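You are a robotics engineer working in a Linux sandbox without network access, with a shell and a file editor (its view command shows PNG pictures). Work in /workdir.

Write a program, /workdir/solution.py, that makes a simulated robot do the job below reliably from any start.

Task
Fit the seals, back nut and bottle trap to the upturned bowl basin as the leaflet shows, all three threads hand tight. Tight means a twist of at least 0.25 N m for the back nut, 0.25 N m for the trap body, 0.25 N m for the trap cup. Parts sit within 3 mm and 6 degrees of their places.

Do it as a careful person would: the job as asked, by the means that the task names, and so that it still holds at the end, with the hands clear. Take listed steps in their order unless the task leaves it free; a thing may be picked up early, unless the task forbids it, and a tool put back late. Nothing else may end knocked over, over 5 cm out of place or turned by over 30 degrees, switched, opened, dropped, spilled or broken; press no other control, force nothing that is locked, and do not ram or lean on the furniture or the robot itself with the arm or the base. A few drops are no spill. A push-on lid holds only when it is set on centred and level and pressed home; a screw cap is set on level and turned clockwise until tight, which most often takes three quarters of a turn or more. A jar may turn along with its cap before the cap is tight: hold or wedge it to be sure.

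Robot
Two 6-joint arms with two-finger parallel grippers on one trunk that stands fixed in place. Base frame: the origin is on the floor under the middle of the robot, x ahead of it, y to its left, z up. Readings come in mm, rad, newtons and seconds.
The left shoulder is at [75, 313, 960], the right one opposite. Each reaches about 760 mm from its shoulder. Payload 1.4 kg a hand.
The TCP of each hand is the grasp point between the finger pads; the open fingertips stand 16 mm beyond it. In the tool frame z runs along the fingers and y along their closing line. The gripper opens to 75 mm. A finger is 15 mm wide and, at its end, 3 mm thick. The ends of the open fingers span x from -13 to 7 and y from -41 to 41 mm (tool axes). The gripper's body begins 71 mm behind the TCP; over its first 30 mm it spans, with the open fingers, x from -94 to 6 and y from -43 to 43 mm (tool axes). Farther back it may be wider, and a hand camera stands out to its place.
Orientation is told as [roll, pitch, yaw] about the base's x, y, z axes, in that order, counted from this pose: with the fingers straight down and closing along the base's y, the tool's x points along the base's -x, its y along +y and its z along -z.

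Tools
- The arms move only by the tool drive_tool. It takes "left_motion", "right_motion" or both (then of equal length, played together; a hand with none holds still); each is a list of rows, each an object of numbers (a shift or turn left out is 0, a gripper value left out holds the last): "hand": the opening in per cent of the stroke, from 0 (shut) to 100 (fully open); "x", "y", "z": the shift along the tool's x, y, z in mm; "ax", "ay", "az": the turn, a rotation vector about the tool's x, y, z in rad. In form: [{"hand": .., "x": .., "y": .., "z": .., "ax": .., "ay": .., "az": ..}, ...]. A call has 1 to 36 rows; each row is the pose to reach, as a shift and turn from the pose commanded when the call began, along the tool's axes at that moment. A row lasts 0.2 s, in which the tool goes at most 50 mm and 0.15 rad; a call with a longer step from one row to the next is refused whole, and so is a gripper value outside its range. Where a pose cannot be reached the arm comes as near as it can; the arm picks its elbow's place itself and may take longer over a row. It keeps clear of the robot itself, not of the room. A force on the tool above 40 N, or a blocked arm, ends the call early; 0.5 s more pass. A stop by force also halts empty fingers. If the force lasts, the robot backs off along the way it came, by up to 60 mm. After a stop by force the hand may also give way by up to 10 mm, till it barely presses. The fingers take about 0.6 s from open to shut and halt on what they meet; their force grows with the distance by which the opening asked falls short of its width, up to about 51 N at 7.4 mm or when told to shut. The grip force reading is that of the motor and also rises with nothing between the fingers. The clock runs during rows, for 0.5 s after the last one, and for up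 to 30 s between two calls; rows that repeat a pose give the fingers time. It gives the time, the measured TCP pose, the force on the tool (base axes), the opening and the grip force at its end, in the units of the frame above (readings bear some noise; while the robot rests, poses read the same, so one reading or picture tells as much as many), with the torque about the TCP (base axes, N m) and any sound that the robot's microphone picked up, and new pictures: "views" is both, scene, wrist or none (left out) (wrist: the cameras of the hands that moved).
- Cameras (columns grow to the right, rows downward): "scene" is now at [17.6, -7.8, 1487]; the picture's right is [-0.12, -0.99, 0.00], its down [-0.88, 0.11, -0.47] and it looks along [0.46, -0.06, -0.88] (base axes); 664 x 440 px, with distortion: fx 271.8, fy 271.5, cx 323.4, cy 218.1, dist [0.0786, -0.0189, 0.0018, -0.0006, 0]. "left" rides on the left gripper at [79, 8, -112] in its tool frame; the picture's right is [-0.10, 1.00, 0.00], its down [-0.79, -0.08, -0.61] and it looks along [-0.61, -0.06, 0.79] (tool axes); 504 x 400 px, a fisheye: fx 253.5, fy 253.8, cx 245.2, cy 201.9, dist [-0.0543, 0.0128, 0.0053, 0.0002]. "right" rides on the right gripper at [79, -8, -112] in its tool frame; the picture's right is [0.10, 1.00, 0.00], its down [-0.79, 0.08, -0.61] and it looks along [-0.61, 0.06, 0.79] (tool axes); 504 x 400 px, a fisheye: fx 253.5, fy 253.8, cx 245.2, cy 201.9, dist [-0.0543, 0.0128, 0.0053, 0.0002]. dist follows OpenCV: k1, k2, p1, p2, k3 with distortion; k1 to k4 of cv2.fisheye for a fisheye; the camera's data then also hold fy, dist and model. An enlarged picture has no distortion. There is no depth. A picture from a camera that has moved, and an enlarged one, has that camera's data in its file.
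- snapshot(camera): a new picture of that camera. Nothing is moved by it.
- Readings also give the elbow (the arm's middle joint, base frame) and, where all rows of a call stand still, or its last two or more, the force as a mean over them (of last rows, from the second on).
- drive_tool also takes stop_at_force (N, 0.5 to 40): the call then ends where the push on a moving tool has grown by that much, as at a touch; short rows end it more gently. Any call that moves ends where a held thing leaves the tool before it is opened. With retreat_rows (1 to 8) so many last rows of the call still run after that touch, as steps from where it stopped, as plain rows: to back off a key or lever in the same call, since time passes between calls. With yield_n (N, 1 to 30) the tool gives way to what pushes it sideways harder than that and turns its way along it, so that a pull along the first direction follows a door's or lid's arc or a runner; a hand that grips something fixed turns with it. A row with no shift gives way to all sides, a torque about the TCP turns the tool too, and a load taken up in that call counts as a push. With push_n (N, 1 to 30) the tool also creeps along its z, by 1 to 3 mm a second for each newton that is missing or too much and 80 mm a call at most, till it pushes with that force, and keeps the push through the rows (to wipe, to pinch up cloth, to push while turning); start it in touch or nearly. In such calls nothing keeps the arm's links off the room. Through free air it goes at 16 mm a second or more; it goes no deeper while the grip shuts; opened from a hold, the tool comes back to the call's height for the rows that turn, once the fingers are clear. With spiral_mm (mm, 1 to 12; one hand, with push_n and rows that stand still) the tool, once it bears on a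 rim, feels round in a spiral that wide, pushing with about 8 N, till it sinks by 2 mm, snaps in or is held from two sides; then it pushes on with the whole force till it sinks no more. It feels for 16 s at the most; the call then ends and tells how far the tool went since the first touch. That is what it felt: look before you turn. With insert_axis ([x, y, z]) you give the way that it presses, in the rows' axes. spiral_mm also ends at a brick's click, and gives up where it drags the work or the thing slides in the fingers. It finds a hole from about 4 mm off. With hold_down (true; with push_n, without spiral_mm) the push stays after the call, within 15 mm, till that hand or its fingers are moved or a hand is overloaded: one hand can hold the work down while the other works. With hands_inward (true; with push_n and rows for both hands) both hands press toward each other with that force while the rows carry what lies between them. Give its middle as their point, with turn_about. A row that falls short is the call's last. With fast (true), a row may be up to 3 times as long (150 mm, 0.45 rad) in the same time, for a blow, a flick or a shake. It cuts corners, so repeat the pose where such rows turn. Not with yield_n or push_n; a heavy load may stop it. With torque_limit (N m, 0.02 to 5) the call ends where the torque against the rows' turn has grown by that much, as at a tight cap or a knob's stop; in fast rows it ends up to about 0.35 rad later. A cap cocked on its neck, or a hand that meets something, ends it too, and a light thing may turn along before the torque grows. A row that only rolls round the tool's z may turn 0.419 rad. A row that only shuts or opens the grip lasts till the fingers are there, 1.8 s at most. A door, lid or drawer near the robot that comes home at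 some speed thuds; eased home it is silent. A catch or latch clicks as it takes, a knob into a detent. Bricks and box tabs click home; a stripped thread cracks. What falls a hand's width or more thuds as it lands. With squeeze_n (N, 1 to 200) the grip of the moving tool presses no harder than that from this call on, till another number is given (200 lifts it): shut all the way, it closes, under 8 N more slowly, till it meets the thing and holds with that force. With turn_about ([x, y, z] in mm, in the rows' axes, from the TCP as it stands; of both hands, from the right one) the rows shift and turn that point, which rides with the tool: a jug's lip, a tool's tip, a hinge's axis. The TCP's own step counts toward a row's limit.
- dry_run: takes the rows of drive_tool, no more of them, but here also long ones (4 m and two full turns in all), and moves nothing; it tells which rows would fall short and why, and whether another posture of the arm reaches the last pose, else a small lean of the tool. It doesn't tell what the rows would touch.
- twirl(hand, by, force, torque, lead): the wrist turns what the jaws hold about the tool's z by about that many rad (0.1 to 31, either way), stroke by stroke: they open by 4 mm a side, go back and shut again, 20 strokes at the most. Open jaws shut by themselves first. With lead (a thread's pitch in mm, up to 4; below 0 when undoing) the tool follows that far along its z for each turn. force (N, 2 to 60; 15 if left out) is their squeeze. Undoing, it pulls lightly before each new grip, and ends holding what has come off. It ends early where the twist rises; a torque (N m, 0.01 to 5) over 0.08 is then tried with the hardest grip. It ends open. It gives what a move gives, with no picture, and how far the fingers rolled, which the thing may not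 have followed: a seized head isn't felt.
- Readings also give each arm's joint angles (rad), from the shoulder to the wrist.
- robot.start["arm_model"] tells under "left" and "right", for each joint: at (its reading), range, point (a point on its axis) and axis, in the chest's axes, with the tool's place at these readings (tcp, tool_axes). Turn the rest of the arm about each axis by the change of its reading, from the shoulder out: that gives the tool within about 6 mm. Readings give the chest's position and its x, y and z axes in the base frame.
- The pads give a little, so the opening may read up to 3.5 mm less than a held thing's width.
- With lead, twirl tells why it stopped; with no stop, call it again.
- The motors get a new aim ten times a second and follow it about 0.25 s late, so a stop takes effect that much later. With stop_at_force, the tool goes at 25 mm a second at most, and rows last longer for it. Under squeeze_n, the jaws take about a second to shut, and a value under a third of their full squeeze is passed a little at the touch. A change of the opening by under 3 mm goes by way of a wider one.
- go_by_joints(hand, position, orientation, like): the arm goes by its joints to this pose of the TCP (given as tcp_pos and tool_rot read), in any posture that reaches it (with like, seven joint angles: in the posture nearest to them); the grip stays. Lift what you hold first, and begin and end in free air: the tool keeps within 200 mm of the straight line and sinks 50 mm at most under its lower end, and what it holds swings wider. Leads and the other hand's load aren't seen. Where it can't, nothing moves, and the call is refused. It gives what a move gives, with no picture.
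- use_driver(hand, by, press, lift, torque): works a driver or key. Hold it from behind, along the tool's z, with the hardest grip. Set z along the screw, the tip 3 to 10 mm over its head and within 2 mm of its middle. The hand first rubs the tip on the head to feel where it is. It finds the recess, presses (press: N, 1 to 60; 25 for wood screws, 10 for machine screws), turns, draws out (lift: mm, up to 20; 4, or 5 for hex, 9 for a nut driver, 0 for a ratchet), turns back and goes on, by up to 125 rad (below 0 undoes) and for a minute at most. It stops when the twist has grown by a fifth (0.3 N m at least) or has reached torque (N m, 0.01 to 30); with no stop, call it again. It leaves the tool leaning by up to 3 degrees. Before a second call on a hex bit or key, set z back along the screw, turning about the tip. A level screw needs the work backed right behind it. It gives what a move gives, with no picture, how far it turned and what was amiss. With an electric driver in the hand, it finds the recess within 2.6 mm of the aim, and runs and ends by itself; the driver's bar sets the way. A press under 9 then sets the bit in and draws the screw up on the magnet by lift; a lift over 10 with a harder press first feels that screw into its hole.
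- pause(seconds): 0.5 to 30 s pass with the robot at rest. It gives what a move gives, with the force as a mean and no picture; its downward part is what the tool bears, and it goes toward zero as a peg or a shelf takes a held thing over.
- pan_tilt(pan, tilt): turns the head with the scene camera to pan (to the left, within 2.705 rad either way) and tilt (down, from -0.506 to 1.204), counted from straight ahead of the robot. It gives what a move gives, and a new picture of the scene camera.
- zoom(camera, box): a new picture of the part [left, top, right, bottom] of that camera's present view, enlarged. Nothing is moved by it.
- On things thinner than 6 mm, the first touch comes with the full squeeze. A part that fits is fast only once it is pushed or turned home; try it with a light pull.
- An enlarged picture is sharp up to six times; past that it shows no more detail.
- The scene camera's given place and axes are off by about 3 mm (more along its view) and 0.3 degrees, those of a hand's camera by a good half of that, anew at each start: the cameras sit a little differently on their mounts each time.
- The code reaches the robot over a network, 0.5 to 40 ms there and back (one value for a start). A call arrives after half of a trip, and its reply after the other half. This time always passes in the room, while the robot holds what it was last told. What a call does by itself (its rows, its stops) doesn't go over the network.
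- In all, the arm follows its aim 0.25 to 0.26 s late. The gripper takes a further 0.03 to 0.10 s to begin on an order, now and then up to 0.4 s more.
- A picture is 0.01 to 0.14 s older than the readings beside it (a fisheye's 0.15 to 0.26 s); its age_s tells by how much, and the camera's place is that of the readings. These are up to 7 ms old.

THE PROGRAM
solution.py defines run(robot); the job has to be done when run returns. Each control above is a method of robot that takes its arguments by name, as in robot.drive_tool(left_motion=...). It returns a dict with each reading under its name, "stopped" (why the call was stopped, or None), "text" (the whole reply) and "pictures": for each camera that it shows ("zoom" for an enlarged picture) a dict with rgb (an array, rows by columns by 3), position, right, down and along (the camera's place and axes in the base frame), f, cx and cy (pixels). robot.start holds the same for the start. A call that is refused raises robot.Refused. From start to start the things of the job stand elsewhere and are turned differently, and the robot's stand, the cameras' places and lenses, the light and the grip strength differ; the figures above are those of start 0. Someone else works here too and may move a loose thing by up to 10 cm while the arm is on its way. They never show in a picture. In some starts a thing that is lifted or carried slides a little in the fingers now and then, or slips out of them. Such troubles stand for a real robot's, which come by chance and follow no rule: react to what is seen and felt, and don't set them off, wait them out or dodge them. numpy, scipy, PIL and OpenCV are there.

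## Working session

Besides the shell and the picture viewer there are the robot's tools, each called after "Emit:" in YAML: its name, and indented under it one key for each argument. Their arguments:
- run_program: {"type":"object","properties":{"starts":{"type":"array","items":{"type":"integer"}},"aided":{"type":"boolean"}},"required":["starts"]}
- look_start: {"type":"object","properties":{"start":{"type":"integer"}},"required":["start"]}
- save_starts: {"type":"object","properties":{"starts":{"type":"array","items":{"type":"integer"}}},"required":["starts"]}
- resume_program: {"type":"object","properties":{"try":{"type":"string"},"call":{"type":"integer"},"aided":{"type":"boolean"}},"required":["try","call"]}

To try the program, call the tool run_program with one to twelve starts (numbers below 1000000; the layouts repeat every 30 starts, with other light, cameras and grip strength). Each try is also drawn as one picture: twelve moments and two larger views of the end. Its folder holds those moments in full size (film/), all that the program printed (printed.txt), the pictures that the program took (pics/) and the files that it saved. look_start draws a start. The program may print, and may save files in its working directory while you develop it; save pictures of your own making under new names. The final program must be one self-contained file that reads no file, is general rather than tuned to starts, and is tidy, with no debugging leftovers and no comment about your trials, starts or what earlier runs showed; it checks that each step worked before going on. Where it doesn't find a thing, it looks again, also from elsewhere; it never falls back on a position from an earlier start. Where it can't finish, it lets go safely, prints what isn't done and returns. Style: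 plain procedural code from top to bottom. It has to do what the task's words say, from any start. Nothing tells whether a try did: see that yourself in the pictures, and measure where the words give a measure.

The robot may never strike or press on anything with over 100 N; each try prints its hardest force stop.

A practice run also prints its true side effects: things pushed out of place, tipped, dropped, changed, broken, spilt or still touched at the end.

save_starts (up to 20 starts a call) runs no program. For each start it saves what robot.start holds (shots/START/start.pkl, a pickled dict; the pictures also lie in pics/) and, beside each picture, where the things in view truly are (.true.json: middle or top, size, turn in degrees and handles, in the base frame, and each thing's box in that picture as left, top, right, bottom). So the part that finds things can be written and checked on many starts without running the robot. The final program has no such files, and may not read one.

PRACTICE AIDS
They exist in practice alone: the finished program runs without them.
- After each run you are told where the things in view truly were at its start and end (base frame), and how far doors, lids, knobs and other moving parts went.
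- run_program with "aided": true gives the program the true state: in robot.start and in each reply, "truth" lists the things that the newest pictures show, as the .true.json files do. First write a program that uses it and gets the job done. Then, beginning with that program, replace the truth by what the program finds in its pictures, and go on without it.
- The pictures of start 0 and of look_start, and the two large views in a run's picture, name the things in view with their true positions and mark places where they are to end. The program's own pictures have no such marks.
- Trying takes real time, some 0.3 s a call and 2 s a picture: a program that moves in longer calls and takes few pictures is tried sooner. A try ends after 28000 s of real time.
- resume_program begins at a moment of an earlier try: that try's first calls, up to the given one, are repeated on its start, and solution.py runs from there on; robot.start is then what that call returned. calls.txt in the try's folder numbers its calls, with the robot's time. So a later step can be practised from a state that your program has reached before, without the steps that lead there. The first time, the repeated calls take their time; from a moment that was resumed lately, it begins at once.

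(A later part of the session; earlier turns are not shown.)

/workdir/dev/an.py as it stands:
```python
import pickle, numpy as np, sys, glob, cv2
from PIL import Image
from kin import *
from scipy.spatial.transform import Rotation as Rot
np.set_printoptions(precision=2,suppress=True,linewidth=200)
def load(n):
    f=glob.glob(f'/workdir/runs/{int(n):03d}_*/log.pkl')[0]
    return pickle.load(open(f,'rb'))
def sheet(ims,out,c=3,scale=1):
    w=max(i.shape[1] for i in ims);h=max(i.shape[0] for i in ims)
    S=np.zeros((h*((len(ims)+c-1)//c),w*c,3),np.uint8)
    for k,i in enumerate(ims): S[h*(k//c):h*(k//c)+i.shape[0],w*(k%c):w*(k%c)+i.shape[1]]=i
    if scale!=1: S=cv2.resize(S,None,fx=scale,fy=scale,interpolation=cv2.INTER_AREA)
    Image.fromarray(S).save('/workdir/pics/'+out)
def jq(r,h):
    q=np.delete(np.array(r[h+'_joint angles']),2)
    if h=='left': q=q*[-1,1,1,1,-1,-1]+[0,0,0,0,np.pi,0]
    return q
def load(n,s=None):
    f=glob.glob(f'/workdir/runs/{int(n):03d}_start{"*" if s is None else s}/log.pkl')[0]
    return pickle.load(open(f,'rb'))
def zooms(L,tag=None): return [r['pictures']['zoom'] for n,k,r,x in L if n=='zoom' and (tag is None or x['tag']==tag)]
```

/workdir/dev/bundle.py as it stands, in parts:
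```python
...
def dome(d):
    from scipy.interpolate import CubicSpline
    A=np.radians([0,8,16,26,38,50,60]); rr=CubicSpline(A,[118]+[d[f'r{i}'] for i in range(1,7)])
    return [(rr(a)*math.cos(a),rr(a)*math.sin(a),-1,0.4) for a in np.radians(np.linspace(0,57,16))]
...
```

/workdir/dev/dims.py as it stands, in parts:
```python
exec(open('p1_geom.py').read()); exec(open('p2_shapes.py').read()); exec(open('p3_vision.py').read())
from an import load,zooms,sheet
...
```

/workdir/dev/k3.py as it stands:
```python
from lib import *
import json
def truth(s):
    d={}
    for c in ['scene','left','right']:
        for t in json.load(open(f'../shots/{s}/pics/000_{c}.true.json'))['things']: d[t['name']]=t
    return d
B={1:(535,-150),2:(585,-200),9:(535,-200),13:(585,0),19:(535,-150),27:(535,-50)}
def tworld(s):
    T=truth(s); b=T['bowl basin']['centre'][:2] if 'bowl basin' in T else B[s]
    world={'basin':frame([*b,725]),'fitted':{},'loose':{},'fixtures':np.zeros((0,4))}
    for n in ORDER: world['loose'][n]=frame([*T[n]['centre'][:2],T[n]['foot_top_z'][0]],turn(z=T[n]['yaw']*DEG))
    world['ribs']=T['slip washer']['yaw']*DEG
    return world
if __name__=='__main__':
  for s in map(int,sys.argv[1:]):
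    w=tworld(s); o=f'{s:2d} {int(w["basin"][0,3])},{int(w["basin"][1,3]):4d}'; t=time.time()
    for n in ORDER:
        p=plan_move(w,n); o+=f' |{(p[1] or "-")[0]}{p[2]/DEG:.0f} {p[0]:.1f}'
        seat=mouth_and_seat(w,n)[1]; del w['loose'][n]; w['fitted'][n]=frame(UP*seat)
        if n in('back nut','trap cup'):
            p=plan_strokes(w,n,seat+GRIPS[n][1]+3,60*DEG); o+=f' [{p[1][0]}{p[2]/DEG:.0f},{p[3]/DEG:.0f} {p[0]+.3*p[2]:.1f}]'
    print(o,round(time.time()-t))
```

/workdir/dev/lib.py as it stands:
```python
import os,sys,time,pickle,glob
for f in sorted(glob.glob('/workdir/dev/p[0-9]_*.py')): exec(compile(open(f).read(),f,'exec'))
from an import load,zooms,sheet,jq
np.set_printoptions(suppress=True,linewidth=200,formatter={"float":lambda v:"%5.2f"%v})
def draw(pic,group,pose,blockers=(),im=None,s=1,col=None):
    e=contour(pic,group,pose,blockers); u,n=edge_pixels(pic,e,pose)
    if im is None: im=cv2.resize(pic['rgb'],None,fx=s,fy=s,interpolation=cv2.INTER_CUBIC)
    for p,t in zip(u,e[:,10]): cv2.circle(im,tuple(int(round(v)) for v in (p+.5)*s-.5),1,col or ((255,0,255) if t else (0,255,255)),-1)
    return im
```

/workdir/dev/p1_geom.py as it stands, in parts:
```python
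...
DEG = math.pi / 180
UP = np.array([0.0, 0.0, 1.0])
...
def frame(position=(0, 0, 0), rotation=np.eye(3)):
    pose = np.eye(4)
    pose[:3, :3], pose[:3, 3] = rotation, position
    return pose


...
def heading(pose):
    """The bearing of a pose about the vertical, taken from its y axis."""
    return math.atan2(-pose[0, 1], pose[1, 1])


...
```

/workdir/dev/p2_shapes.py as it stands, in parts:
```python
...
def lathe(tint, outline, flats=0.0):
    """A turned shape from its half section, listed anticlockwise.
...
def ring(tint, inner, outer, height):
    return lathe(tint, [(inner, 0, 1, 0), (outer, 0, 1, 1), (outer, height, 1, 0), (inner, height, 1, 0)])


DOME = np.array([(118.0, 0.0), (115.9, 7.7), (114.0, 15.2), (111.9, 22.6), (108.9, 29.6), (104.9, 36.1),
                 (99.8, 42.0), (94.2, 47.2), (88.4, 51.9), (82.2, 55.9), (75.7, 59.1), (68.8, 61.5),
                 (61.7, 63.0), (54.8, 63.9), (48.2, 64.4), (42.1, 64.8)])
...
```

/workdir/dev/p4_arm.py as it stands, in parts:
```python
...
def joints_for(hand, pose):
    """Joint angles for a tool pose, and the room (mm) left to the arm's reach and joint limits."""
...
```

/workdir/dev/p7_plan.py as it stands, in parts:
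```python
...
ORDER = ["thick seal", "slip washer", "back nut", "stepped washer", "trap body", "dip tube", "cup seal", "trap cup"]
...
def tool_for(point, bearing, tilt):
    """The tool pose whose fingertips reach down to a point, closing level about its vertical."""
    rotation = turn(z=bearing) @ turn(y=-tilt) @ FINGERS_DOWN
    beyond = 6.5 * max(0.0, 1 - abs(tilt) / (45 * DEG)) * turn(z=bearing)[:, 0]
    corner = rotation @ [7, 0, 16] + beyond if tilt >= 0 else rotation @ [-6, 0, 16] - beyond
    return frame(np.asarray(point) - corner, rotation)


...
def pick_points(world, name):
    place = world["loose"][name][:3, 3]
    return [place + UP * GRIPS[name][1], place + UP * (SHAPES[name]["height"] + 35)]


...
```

View /workdir/pics/a.png

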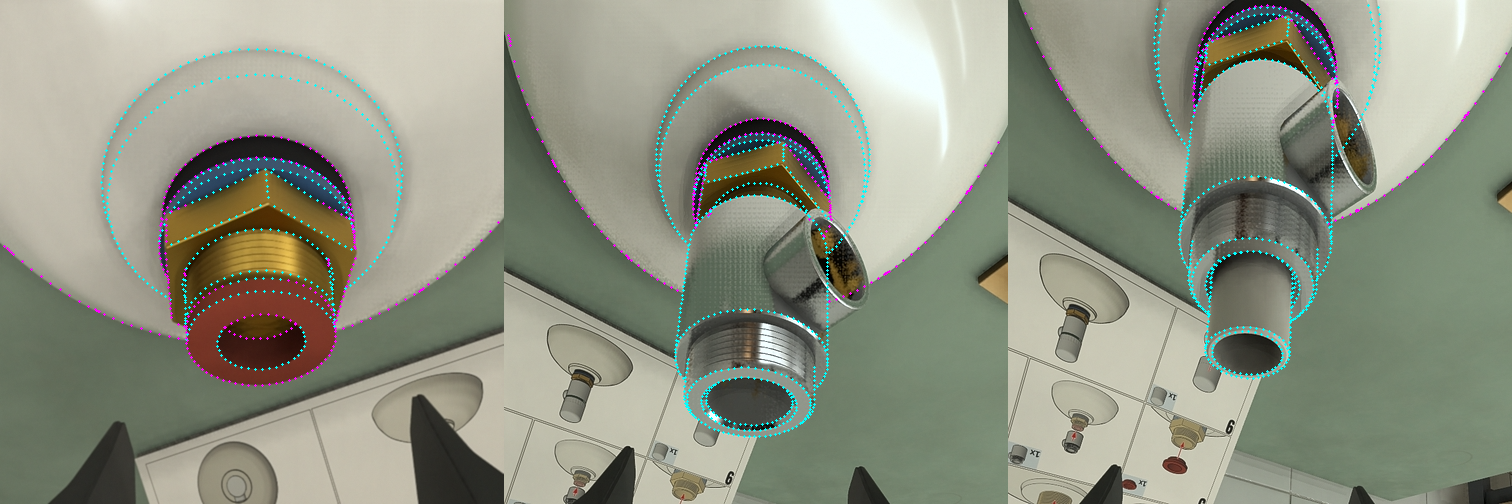

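```bash
cd /workdir/dev; python3 - <<'E'
s=open('p2_shapes.py').read()
a=s.index('DOME = ')
from bundle import dome
d={'r1': 113.84, 'r2': 112.34, 'r3': 105.89, 'r4': 96.14, 'r5': 85.4, 'r6': 74.9}
P=[(round(float(r),1),round(float(z),1)) for r,z,_,_ in dome(d)]
print(P)
s=s[:a]+f'''DOME = np.array([{", ".join(map(str,P[:6]))},
                 {", ".join(map(str,P[6:12]))},
                 {", ".join(map(str,P[12:]))}])
BOSS_TOP, TAIL_TOP = 74.0, 114.0
BASIN = [
    (lathe("white", [(0, 0, 0, 0)] + [(r, z, -1, 0.4) for r, z in DOME] + [(0, 64, 0, 0)]), frame()),
    (lathe("plain", [(0, 0, 0, 0), (45.0, 0, 0.5, 0), (43.15, 6.3, 0.5, 0), (0, 6.3, 0, 0)]), frame(UP * 67.7)),
    (lathe("brass", [(16.25, 0, 0, 0), (20.78, 0, 1, 1), (20.78, 37.9, 0.5, 0), (19.6, 40, 1, 0),
                     (17.2, 40, 0, 0), (16.25, 39, 1, 0)]), frame(UP * BOSS_TOP))]

SHAPES = {{
    "thick seal": lathe("black", [(21.3, 0.2, 1, 0), (28.5, 0.2, 1, 1), (28.5, 8.9, 0.5, 0), (22.3, 8.9, -1, 0),
                                  (21.3, 7.9, 0.5, 0)]),
    "slip washer": ring("blue", 22.05, 28.5, 4.0),
    "back nut": lathe("brass", [(21.55, 0, 1, 0), (29.4, 0, 0, 0), (29.4, 11.5, 0, 0), (21.55, 11.5, 1, 0)], 25.5),
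    "stepped washer": lathe("red", [(12.05, 0, 1, 0), (14.9, 0, 1, 1), (14.9, 6.9, 0, 0), (20.5, 6.9, 1, 1),
                                    (20.5, 10.9, 1, 0), (12.05, 10.9, 1, 0)]),
    "trap body": lathe("plain", [(21, 0, 0, 0), (27.5, 0, 1, 1), (27.5, 48.9, 1, 0), (22.9, 49.4, 0, 1),
                                 (22.9, 64.5, -1, 0), (21.65, 65.7, 1, 0), (16.7, 65.7, 1, 0), (15.2, 64.2, 1, 0),
                                 (15.2, 20, 0, 0), (21, 20, 0, 0)]),
    "dip tube": ring("plain", 12.2, 14.5, 61.9),
    "cup seal": ring("green", 24.1, 27.5, 3.9),
    "trap cup": lathe("plain", [(24, 0, 0, 0), (28.7, 0, 1, 1), (28.5, 47.5, 0, 0), (28.3, 48.8, -1, 0),
                                (27.1, 51, -1, 0), (24.9, 52.3, -1, 0), (0, 52.5, 0, 0), (0, 50, 0, 0),
                                (24, 50, 0, 0)])}}

'''
open('p2_shapes.py','w').write(s)
E
cat > s1.py <<'E'
from lib import *
L=load(7,29)
for n,k,r,x in L[:22]:
    if n!='start': print(n,{a:b for a,b in k.items() if 'motion' not in a},x,{c:(p['rgb'].shape,round(p['f'])) for c,p in r.get('pictures',{}).items()})
ims=[]
for s in (29,0,17,20):
    L=load(7,s); ims.append([r['pictures']['scene']['rgb'] for n,k,r,x in L if n=='pan_tilt'][0])
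sheet(ims,'a.png',2)
E
rm -f ../pics/a.png; python3 s1.py
```

```text
[(118.0, 0.0), (114.9, 7.6), (112.9, 15.1), (111.1, 22.4), (108.7, 29.5), (104.9, 36.1), (99.9, 42.0), (94.3, 47.2), (88.3, 51.8), (82.1, 55.8), (75.8, 59.2), (69.2, 61.9), (62.6, 64.0), (56.0, 65.3), (49.3, 65.8), (42.6, 65.6)]
go_by_joints {'hand': 'left', 'position': [230.0, 500.0, 990.0], 'orientation': [0.0, 0.0, 0.5235987755982988]} {'tag': None, 'cmd': {'left': (array([230.00, 500.00, 990.00]), array([[-0.87, -0.50,  0.00],
       [-0.50,  0.87,  0.00],
       [ 0.00,  0.00, -1.00]])), 'right': (array([266.60, -78.60, 1024.90]), array([[-1.00, -0.01,  0.03],
       [-0.01,  1.00,  0.01],
       [-0.03,  0.01, -1.00]]))}, 'wall': 1.3753204345703125} {}
go_by_joints {'hand': 'right', 'position': [230.0, -500.0, 990.0], 'orientation': [0.0, 0.0, -0.5235987755982988]} {'tag': None, 'cmd': {'left': (array([230.00, 500.00, 990.00]), array([[-0.87, -0.50,  0.00],
       [-0.50,  0.87,  0.00],
       [ 0.00,  0.00, -1.00]])), 'right': (array([230.00, -500.00, 990.00]), array([[-0.87,  0.50,  0.00],
       [ 0.50,  0.87,  0.00],
       [ 0.00,  0.00, -1.00]]))}, 'wall': 1.365468978881836} {}
pan_tilt {'pan': -0.1, 'tilt': 1.0} {'tag': 'scene', 'cmd': {'left': (array([230.00, 500.00, 990.00]), array([[-0.87, -0.50,  0.00],
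       [-0.50,  0.87,  0.00],
       [ 0.00,  0.00, -1.00]])), 'right': (array([230.00, -500.00, 990.00]), array([[-0.87,  0.50,  0.00],
       [ 0.50,  0.87,  0.00],
       [ 0.00,  0.00, -1.00]]))}, 'wall': 2.484626531600952} {'scene': ((440, 664, 3), 277)}
zoom {'camera': 'scene', 'box': [373.8382934430963, 146.88905404899617, 494.4787042460242, 267.52946485192405]} {'tag': 'tile', 'cmd': {'left': (array([230.00, 500.00, 990.00]), array([[-0.87, -0.50,  0.00],
       [-0.50,  0.87,  0.00],
       [ 0.00,  0.00, -1.00]])), 'right': (array([230.00, -500.00, 990.00]), array([[-0.87,  0.50,  0.00],
       [ 0.50,  0.87,  0.00],
       [ 0.00,  0.00, -1.00]]))}, 'wall': 1.137298583984375} {'zoom': ((441, 664, 3), 1016)}
zoom {'camera': 'scene', 'box': [261.62988989567964, 149.7620558874963, 394.1381013781927, 282.2702673700094]} {'tag': 'tile', 'cmd': {'left': (array([230.00, 500.00, 990.00]), array([[-0.87, -0.50,  0.00],
       [-0.50,  0.87,  0.00],
       [ 0.00,  0.00, -1.00]])), 'right': (array([230.00, -500.00, 990.00]), array([[-0.87,  0.50,  0.00],
       [ 0.50,  0.87,  0.00],
       [ 0.00,  0.00, -1.00]]))}, 'wall': 1.381833553314209} {'zoom': ((441, 664, 3), 924)}
zoom {'camera': 'scene', 'box': [153.86290588743054, 162.0478049330842, 280.376403633255, 288.5613026789086]} {'tag': 'tile', 'cmd': {'left': (array([230.00, 500.00, 990.00]), array([[-0.87, -0.50,  0.00],
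       [-0.50,  0.87,  0.00],
       [ 0.00,  0.00, -1.00]])), 'right': (array([230.00, -500.00, 990.00]), array([[-0.87,  0.50,  0.00],
       [ 0.50,  0.87,  0.00],
       [ 0.00,  0.00, -1.00]]))}, 'wall': 1.5669655799865723} {'zoom': ((441, 664, 3), 969)}
zoom {'camera': 'scene', 'box': [140, 100, 510, 340]} {'tag': 'all', 'cmd': {'left': (array([230.00, 500.00, 990.00]), array([[-0.87, -0.50,  0.00],
       [-0.50,  0.87,  0.00],
       [ 0.00,  0.00, -1.00]])), 'right': (array([230.00, -500.00, 990.00]), array([[-0.87,  0.50,  0.00],
       [ 0.50,  0.87,  0.00],
       [ 0.00,  0.00, -1.00]]))}, 'wall': 1.5067200660705566} {'zoom': ((441, 664, 3), 512)}
zoom {'camera': 'scene', 'box': [255.17440833241065, 168.30345375977197, 340.293532287836, 253.4225777151973]} {'tag': 'bowl basin', 'cmd': {'left': (array([230.00, 500.00, 990.00]), array([[-0.87, -0.50,  0.00],
       [-0.50,  0.87,  0.00],
       [ 0.00,  0.00, -1.00]])), 'right': (array([230.00, -500.00, 990.00]), array([[-0.87,  0.50,  0.00],
       [ 0.50,  0.87,  0.00],
       [ 0.00,  0.00, -1.00]]))}, 'wall': 1.1496667861938477} {'zoom': ((441, 664, 3), 1436)}
drive_tool {} {'tag': 'bowl basin', 'cmd': {'left': (array([230.00, 500.00, 990.00]), array([[-0.87, -0.50,  0.00],
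       [-0.50,  0.87,  0.00],
       [ 0.00,  0.00, -1.00]])), 'right': (array([330.00, -250.00, 950.00]), array([[-0.94,  0.00,  0.34],
       [ 0.00,  1.00, -0.00],
       [-0.34, -0.00, -0.94]]))}, 'wall': 1.9095101356506348} {}
drive_tool {} {'tag': 'go', 'cmd': {'left': (array([230.00, 500.00, 990.00]), array([[-0.87, -0.50,  0.00],
       [-0.50,  0.87,  0.00],
       [ 0.00,  0.00, -1.00]])), 'right': (array([520.00, 25.00, 889.98]), array([[-0.57,  0.16,  0.81],
       [ 0.09,  0.99, -0.13],
       [-0.82, -0.00, -0.57]]))}, 'wall': 2.2481071949005127} {}
zoom {'camera': 'right', 'box': [145.48943039713492, 0.0, 375.5758636793721, 187.4545994578644]} {'tag': 'bowl basin', 'cmd': {'left': (array([230.00, 500.00, 990.00]), array([[-0.87, -0.50,  0.00],
       [-0.50,  0.87,  0.00],
       [ 0.00,  0.00, -1.00]])), 'right': (array([520.00, 25.00, 889.98]), array([[-0.57,  0.16,  0.81],
       [ 0.09,  0.99, -0.13],
       [-0.82, -0.00, -0.57]]))}, 'wall': 2.3694934844970703} {'zoom': ((504, 504, 3), 362)}
drive_tool {} {'tag': 'go', 'cmd': {'left': (array([230.00, 500.00, 990.00]), array([[-0.87, -0.50,  0.00],
       [-0.50,  0.87,  0.00],
       [ 0.00,  0.00, -1.00]])), 'right': (array([520.00, 25.00, 901.12]), array([[-0.75, -0.24,  0.62],
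       [-0.18,  0.97,  0.15],
       [-0.63,  0.00, -0.77]]))}, 'wall': 1.4347586631774902} {}
zoom {'camera': 'right', 'box': [148.6728964097083, 0.0, 353.0590741905951, 166.6156434707011]} {'tag': 'bowl basin', 'cmd': {'left': (array([230.00, 500.00, 990.00]), array([[-0.87, -0.50,  0.00],
       [-0.50,  0.87,  0.00],
       [ 0.00,  0.00, -1.00]])), 'right': (array([520.00, 25.00, 901.12]), array([[-0.75, -0.24,  0.62],
       [-0.18,  0.97,  0.15],
       [-0.63,  0.00, -0.77]]))}, 'wall': 1.7953734397888184} {'zoom': ((504, 504, 3), 421)}
drive_tool {} {'tag': 'go', 'cmd': {'left': (array([230.00, 500.00, 990.00]), array([[-0.87, -0.50,  0.00],
       [-0.50,  0.87,  0.00],
       [ 0.00,  0.00, -1.00]])), 'right': (array([520.00, 25.00, 905.65]), array([[-0.61, -0.56,  0.56],
       [-0.42,  0.83,  0.38],
       [-0.67, -0.00, -0.74]]))}, 'wall': 1.320493221282959} {}
zoom {'camera': 'right', 'box': [142.6775394812109, 0.0, 359.0559813281794, 186.7679165690975]} {'tag': 'bowl basin', 'cmd': {'left': (array([230.00, 500.00, 990.00]), array([[-0.87, -0.50,  0.00],
       [-0.50,  0.87,  0.00],
       [ 0.00,  0.00, -1.00]])), 'right': (array([520.00, 25.00, 905.65]), array([[-0.61, -0.56,  0.56],
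       [-0.42,  0.83,  0.38],
       [-0.67, -0.00, -0.74]]))}, 'wall': 2.0776875019073486} {'zoom': ((504, 504, 3), 393)}
drive_tool {} {'tag': 'go', 'cmd': {'left': (array([230.00, 500.00, 990.00]), array([[-0.87, -0.50,  0.00],
       [-0.50,  0.87,  0.00],
       [ 0.00,  0.00, -1.00]])), 'right': (array([520.00, 25.00, 902.84]), array([[-0.62, -0.58,  0.54],
       [-0.44,  0.82,  0.38],
       [-0.66, -0.00, -0.75]]))}, 'wall': 1.1460902690887451} {}
zoom {'camera': 'right', 'box': [142.61807510164113, 0.0, 358.17324067234966, 188.93873426946357]} {'tag': 'bowl basin', 'cmd': {'left': (array([230.00, 500.00, 990.00]), array([[-0.87, -0.50,  0.00],
       [-0.50,  0.87,  0.00],
       [ 0.00,  0.00, -1.00]])), 'right': (array([520.00, 25.00, 902.84]), array([[-0.62, -0.58,  0.54],
       [-0.44,  0.82,  0.38],
       [-0.66, -0.00, -0.75]]))}, 'wall': 2.747318744659424} {'zoom': ((504, 504, 3), 395)}
drive_tool {} {'tag': 'go', 'cmd': {'left': (array([230.00, 500.00, 990.00]), array([[-0.87, -0.50,  0.00],
       [-0.50,  0.87,  0.00],
       [ 0.00,  0.00, -1.00]])), 'right': (array([520.00, 25.00, 907.93]), array([[-0.60, -0.71,  0.38],
       [-0.60,  0.71,  0.37],
       [-0.53, -0.00, -0.85]]))}, 'wall': 1.5771644115447998} {}
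zoom {'camera': 'right', 'box': [157.06291448290438, 0.0, 349.1915062391972, 166.17464714434146]} {'tag': 'bowl basin', 'cmd': {'left': (array([230.00, 500.00, 990.00]), array([[-0.87, -0.50,  0.00],
       [-0.50,  0.87,  0.00],
       [ 0.00,  0.00, -1.00]])), 'right': (array([520.00, 25.00, 907.93]), array([[-0.60, -0.71,  0.38],
       [-0.60,  0.71,  0.37],
       [-0.53, -0.00, -0.85]]))}, 'wall': 3.1981050968170166} {'zoom': ((504, 504, 3), 453)}
drive_tool {} {'tag': 'go', 'cmd': {'left': (array([230.00, 500.00, 990.00]), array([[-0.87, -0.50,  0.00],
       [-0.50,  0.87,  0.00],
       [ 0.00,  0.00, -1.00]])), 'right': (array([520.00, 25.00, 889.42]), array([[-0.58, -0.74,  0.33],
       [-0.65,  0.67,  0.37],
       [-0.49,  0.00, -0.87]]))}, 'wall': 1.2735333442687988} {}
zoom {'camera': 'right', 'box': [147.232944334114, 0.0, 351.4395906685705, 191.92397841025007]} {'tag': 'bowl basin', 'cmd': {'left': (array([230.00, 500.00, 990.00]), array([[-0.87, -0.50,  0.00],
       [-0.50,  0.87,  0.00],
       [ 0.00,  0.00, -1.00]])), 'right': (array([520.00, 25.00, 889.42]), array([[-0.58, -0.74,  0.33],
       [-0.65,  0.67,  0.37],
       [-0.49,  0.00, -0.87]]))}, 'wall': 1.9670615196228027} {'zoom': ((504, 504, 3), 422)}
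```

View /workdir/pics/a.png

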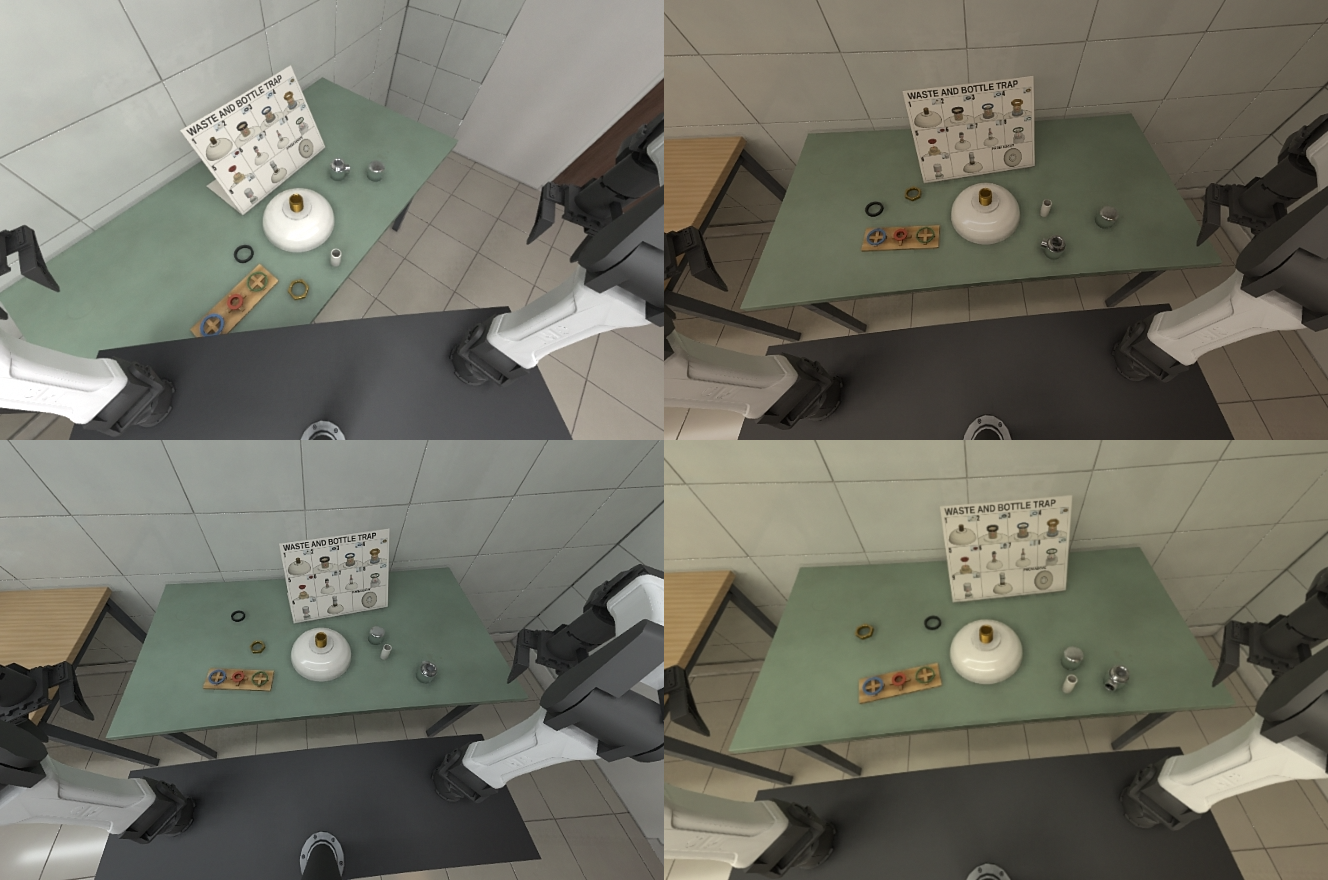

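```bash
cd /workdir/dev; cat > k4.py <<'E'
from k3 import *
for s in range(30):
    w=tworld(s); o=''
    for n in ORDER:
        best=(99,)
        for h in('left','right'):
            p=pick_points(w,n)[0]
            for t in range(20,70):
                r=max((joints_for(h,tool_for(p,b*DEG,t*DEG))[1],b) for b in range(-90,91,5))
                if r[0]>5: best=min(best,(t,h[0],r[1])); break
        if best[0]>=38: o+=f' {n} {w["loose"][n][:2,3]} {best} yaw{round(np.degrees(heading(w["loose"][n])))%60};'
    if o: print(s,o)
w=tworld(29); print({n:p[:2,3] for n,p in w['loose'].items()})
P=np.array([p[:2,3] for s in range(30) for p in tworld(s)['loose'].values()]); print(P.min(0),P.max(0))
E
python3 k4.py
```

```text
2  trap cup [751.00 -444.00] (54, 'r', -10) yaw53;
8  thick seal [715.00 174.00] (43, 'l', -10) yaw46;
13  back nut [749.00 221.00] (50, 'l', -5) yaw45; trap cup [699.00 -193.00] (38, 'r', 10) yaw17;
14  back nut [711.00 217.00] (40, 'l', -5) yaw2;
16  back nut [703.00 131.00] (42, 'l', -15) yaw17;
17  thick seal [763.00 285.00] (53, 'l', 0) yaw11;
28  trap cup [717.00 -215.00] (42, 'r', 5) yaw1;
29  trap body [699.00 -133.00] (42, 'r', 15) yaw2;
{'thick seal': array([412.00, 195.00]), 'slip washer': array([212.00, 258.00]), 'back nut': array([284.00, 37.00]), 'stepped washer': array([264.00, 204.00]), 'trap body': array([699.00, -133.00]), 'dip tube': array([358.00, -77.00]), 'cup seal': array([316.00, 149.00]), 'trap cup': array([684.00, -262.00])}
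[212.00 -630.00] [763.00 477.00]
```

```bash
cd /workdir/dev && ls && wc -l p*.py e7.py && cat p1_geom.py p2_shapes.py
```

```text
an.py
b1.py
b2.py
base0.py
base1.py
build.sh
bundle.py
cal1.py
cal2.py
cal3.py
cal_0.pkl
cal_18.pkl
dims.py
e1.py
e2.py
e3.py
e4.py
e5.py
e6.py
e7.py
ex.py
k1.py
k2.py
k3.py
k4.py
kin.py
kin0.py
lib.py
meas.py
mkstate.py
p1_geom.py
p2_shapes.py
p3_vision.py
p4_arm.py
p5_motion.py
p7_plan.py
p8_job.py
reach.py
rec.py
s1.py
st.py
t1.py
t2.py
t3.py
t4.py
t5.py
t6.py
t7.py
t8.py
vis0.py
vn.py
   79 p1_geom.py
   96 p2_shapes.py
  235 p3_vision.py
   50 p4_arm.py
  199 p5_motion.py
  131 p7_plan.py
  200 p8_job.py
   50 e7.py
 1040 total
"""Fit the seals, back nut and bottle trap to the waste of an upturned basin.

Lengths are in mm and angles in rad. A pose is a 4x4 matrix; the origin of a part is the
middle of its underside as it is fitted, and its z runs up its axis.
"""
import math

import cv2
import numpy as np
from scipy.spatial.transform import Rotation

DEG = math.pi / 180
UP = np.array([0.0, 0.0, 1.0])


# ---------------------------------------------------------------- poses

def turn(x=0.0, y=0.0, z=0.0):
    return cv2.Rodrigues(np.array([x, y, z], float))[0]


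def turn_vector(rotation):
    return Rotation.from_matrix(rotation).as_rotvec()


def frame(position=(0, 0, 0), rotation=np.eye(3)):
    pose = np.eye(4)
    pose[:3, :3], pose[:3, 3] = rotation, position
    return pose


def inverse(pose):
    return frame(-pose[:3, :3].T @ pose[:3, 3], pose[:3, :3].T)


def apply(pose, points):
    return np.asarray(points, float) @ pose[:3, :3].T + pose[:3, 3]


def nudged(pose, step):
    """The pose shifted by step[:3] and turned about its own origin by step[3:], in base axes."""
    return frame(pose[:3, 3] + step[:3], turn(*step[3:]) @ pose[:3, :3])


def raised(pose, height):
    return frame((0, 0, height)) @ pose


def spun(pose, point, angle):
    """The pose turned about the vertical through a point."""
    return frame(point, turn(z=angle)) @ frame(-point) @ pose


def gap(start, end):
    """The step that nudges start to end."""
    return np.r_[end[:3, 3] - start[:3, 3], turn_vector(end[:3, :3] @ start[:3, :3].T)]


def length(vectors):
    return np.linalg.norm(vectors, axis=-1)


def unit(vectors):
    return vectors / (length(vectors)[..., None] + 1e-9)


def lean(pose):
    return math.acos(min(1.0, max(-1.0, pose[2, 2])))


def heading(pose):
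    """The bearing of a pose about the vertical, taken from its y axis."""
    return math.atan2(-pose[0, 1], pose[1, 1])


def wrapped(angle, period=2 * math.pi):
    return (angle + period / 2) % period - period / 2


# ---------------------------------------------------------------- shapes

# Mixes of log red, green and blue that are higher on a part than on whatever lies behind it.
TINTS = {"plain": (0, 0, 0), "black": (-0.3, -0.3, -0.3), "blue": (-1, 0, 1), "red": (1, -1, 0),
         "green": (-1, 1, 0), "brass": (0.5, 0.5, -1), "white": (0.6, -0.2, 0.3)}

# A finger from root to tip: tool z, tool x of its sloping back, thickness.
FINGER = np.array([(-62, -60, 27), (-10, -23, 7), (5, -13, 4.4), (16, -4, 2.6)], float)
# A finger's outline as the hand camera sees it: up its outer edge, over the tip, down its back.
FINGER_OUTLINE = np.array([(7, 12.9, -25), (7, 8.65, -15), (7, 7.05, -10), (7, 2.7, 14.3), (7, 2.3, 15), (7, 1.0, 15),
                           (-6.5, 0, 13), (-13.6, 0, 5), (-20.8, 0, -5), (-29.8, 0, -20)])


def lathe(tint, outline, flats=0.0):
    """A turned shape from its half section, listed anticlockwise.

    Each corner is (radius, height, weight of its circle, weight of the flank that follows);
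    a circle of negative weight lies on a rounded face and shows only as an outline.
    With flats, the outside is cut to a hexagon of that half width.
    """
    outline = np.array(outline, float)
    corners = outline[:, :2]
    runs = np.roll(corners, -1, 0) - corners
    normals = unit(runs[:, ::-1] * [1, -1])
    creases, flanks = [np.zeros((0, 13))], [np.zeros((0, 5))]
    for index, (r, z, circle, flank) in enumerate(outline):
        if circle:
            angles = np.linspace(0, 2 * math.pi, int(min(r, 45) * 3), endpoint=False)
            out = np.c_[np.cos(angles), np.sin(angles), 0 * angles]
            faces = [out * normal[0] + UP * normal[1] for normal in normals[[index - 1, index]]]
            creases.append(np.c_[out * r + UP * z, np.cross(UP, out), faces[0], faces[1], 0 * angles + circle])
        if flank:
            count = max(1, round(length(runs[index]) / 2))
            spots = corners[index] + runs[index] * (np.arange(count)[:, None] + 0.5) / count
            flanks.append(np.c_[spots, np.tile([*normals[index], flank], (count, 1))])
    height = corners[:, 1].max()
    for angle in np.arange(6 if flats else 0) * 60 * DEG:
        out, along = turn(z=angle)[:, 0], turn(z=angle)[:, 1]
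        for share in np.linspace(-0.5, 0.5, 13):
            for z, face in ((0, -UP), (height, UP)):
                creases.append([np.r_[(out + along * share) * flats + UP * z, along, out, face, 1]])
        for z in np.linspace(0, height, 7)[1:-1]:
            corner = (out + along * 0.566) * flats + UP * z
            creases.append([np.r_[corner, UP, out, turn(z=angle + 60 * DEG)[:, 0], 1]])
    section = np.zeros((int(height * 5) + 6, int(corners[:, 0].max() * 5) + 4), np.uint8)
    cv2.fillPoly(section, [np.round(corners * 5 + [0, 2]).astype(np.int32)], 1)
    section = cv2.erode(section, np.ones((5, 5), np.uint8)) > 0
    creases = np.vstack(creases)
    return {"tint": tint, "flats": flats, "height": height, "radius": corners[:, 0].max(), "section": section,
            "creases": np.split(creases[:, :12], 4, axis=1) + [creases[:, 12]], "flanks": np.vstack(flanks)}


def finger_pair(opening):
    """The outlines of both fingers as a shape that can be located."""
    creases = []
    for side in (-1, 1):
        corners = (FINGER_OUTLINE + [-0.7, opening / 2, 0.2]) * [1, side, 1]
        for index, (start, end) in enumerate(zip(corners, corners[1:])):
            faces = [1, 0, 0, 0, side * (index < 4), 0.3] if index < 5 else [0, -side, 0, -1, 0, 0.5]
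            count = 0 if index == 5 else 12 if index == 4 else int(length(end - start))
            creases += [np.r_[point, unit(end - start), faces, 1] for point in np.linspace(start, end, count)]
    creases = np.array(creases)
    return {"tint": "black", "flats": 0.0, "section": np.zeros((1, 1), bool), "flanks": np.zeros((0, 5)),
            "creases": np.split(creases[:, :12], 4, axis=1) + [creases[:, 12]]}


def ring(tint, inner, outer, height):
    return lathe(tint, [(inner, 0, 1, 0), (outer, 0, 1, 1), (outer, height, 1, 0), (inner, height, 1, 0)])


DOME = np.array([(118.0, 0.0), (114.9, 7.6), (112.9, 15.1), (111.1, 22.4), (108.7, 29.5), (104.9, 36.1),
                 (99.9, 42.0), (94.3, 47.2), (88.3, 51.8), (82.1, 55.8), (75.8, 59.2), (69.2, 61.9),
                 (62.6, 64.0), (56.0, 65.3), (49.3, 65.8), (42.6, 65.6)])
BOSS_TOP, TAIL_TOP = 74.0, 114.0
BASIN = [
    (lathe("white", [(0, 0, 0, 0)] + [(r, z, -1, 0.4) for r, z in DOME] + [(0, 64, 0, 0)]), frame()),
    (lathe("plain", [(0, 0, 0, 0), (45.0, 0, 0.5, 0), (43.15, 6.3, 0.5, 0), (0, 6.3, 0, 0)]), frame(UP * 67.7)),
    (lathe("brass", [(16.25, 0, 0, 0), (20.78, 0, 1, 1), (20.78, 37.9, 0.5, 0), (19.6, 40, 1, 0),
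                     (17.2, 40, 0, 0), (16.25, 39, 1, 0)]), frame(UP * BOSS_TOP))]

SHAPES = {
    "thick seal": lathe("black", [(21.3, 0.2, 1, 0), (28.5, 0.2, 1, 1), (28.5, 8.9, 0.5, 0), (22.3, 8.9, -1, 0),
                                  (21.3, 7.9, 0.5, 0)]),
    "slip washer": ring("blue", 22.05, 28.5, 4.0),
    "back nut": lathe("brass", [(21.55, 0, 1, 0), (29.4, 0, 0, 0), (29.4, 11.5, 0, 0), (21.55, 11.5, 1, 0)], 25.5),
    "stepped washer": lathe("red", [(12.05, 0, 1, 0), (14.9, 0, 1, 1), (14.9, 6.9, 0, 0), (20.5, 6.9, 1, 1),
                                    (20.5, 10.9, 1, 0), (12.05, 10.9, 1, 0)]),
    "trap body": lathe("plain", [(21, 0, 0, 0), (27.5, 0, 1, 1), (27.5, 48.9, 1, 0), (22.9, 49.4, 0, 1),
                                 (22.9, 64.5, -1, 0), (21.65, 65.7, 1, 0), (16.7, 65.7, 1, 0), (15.2, 64.2, 1, 0),
                                 (15.2, 20, 0, 0), (21, 20, 0, 0)]),
    "dip tube": ring("plain", 12.2, 14.5, 61.9),
    "cup seal": ring("green", 24.1, 27.5, 3.9),
    "trap cup": lathe("plain", [(24, 0, 0, 0), (28.7, 0, 1, 1), (28.5, 47.5, 0, 0), (28.3, 48.8, -1, 0),
                                (27.1, 51, -1, 0), (24.9, 52.3, -1, 0), (0, 52.5, 0, 0), (0, 50, 0, 0),
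                                (24, 50, 0, 0)])}
```

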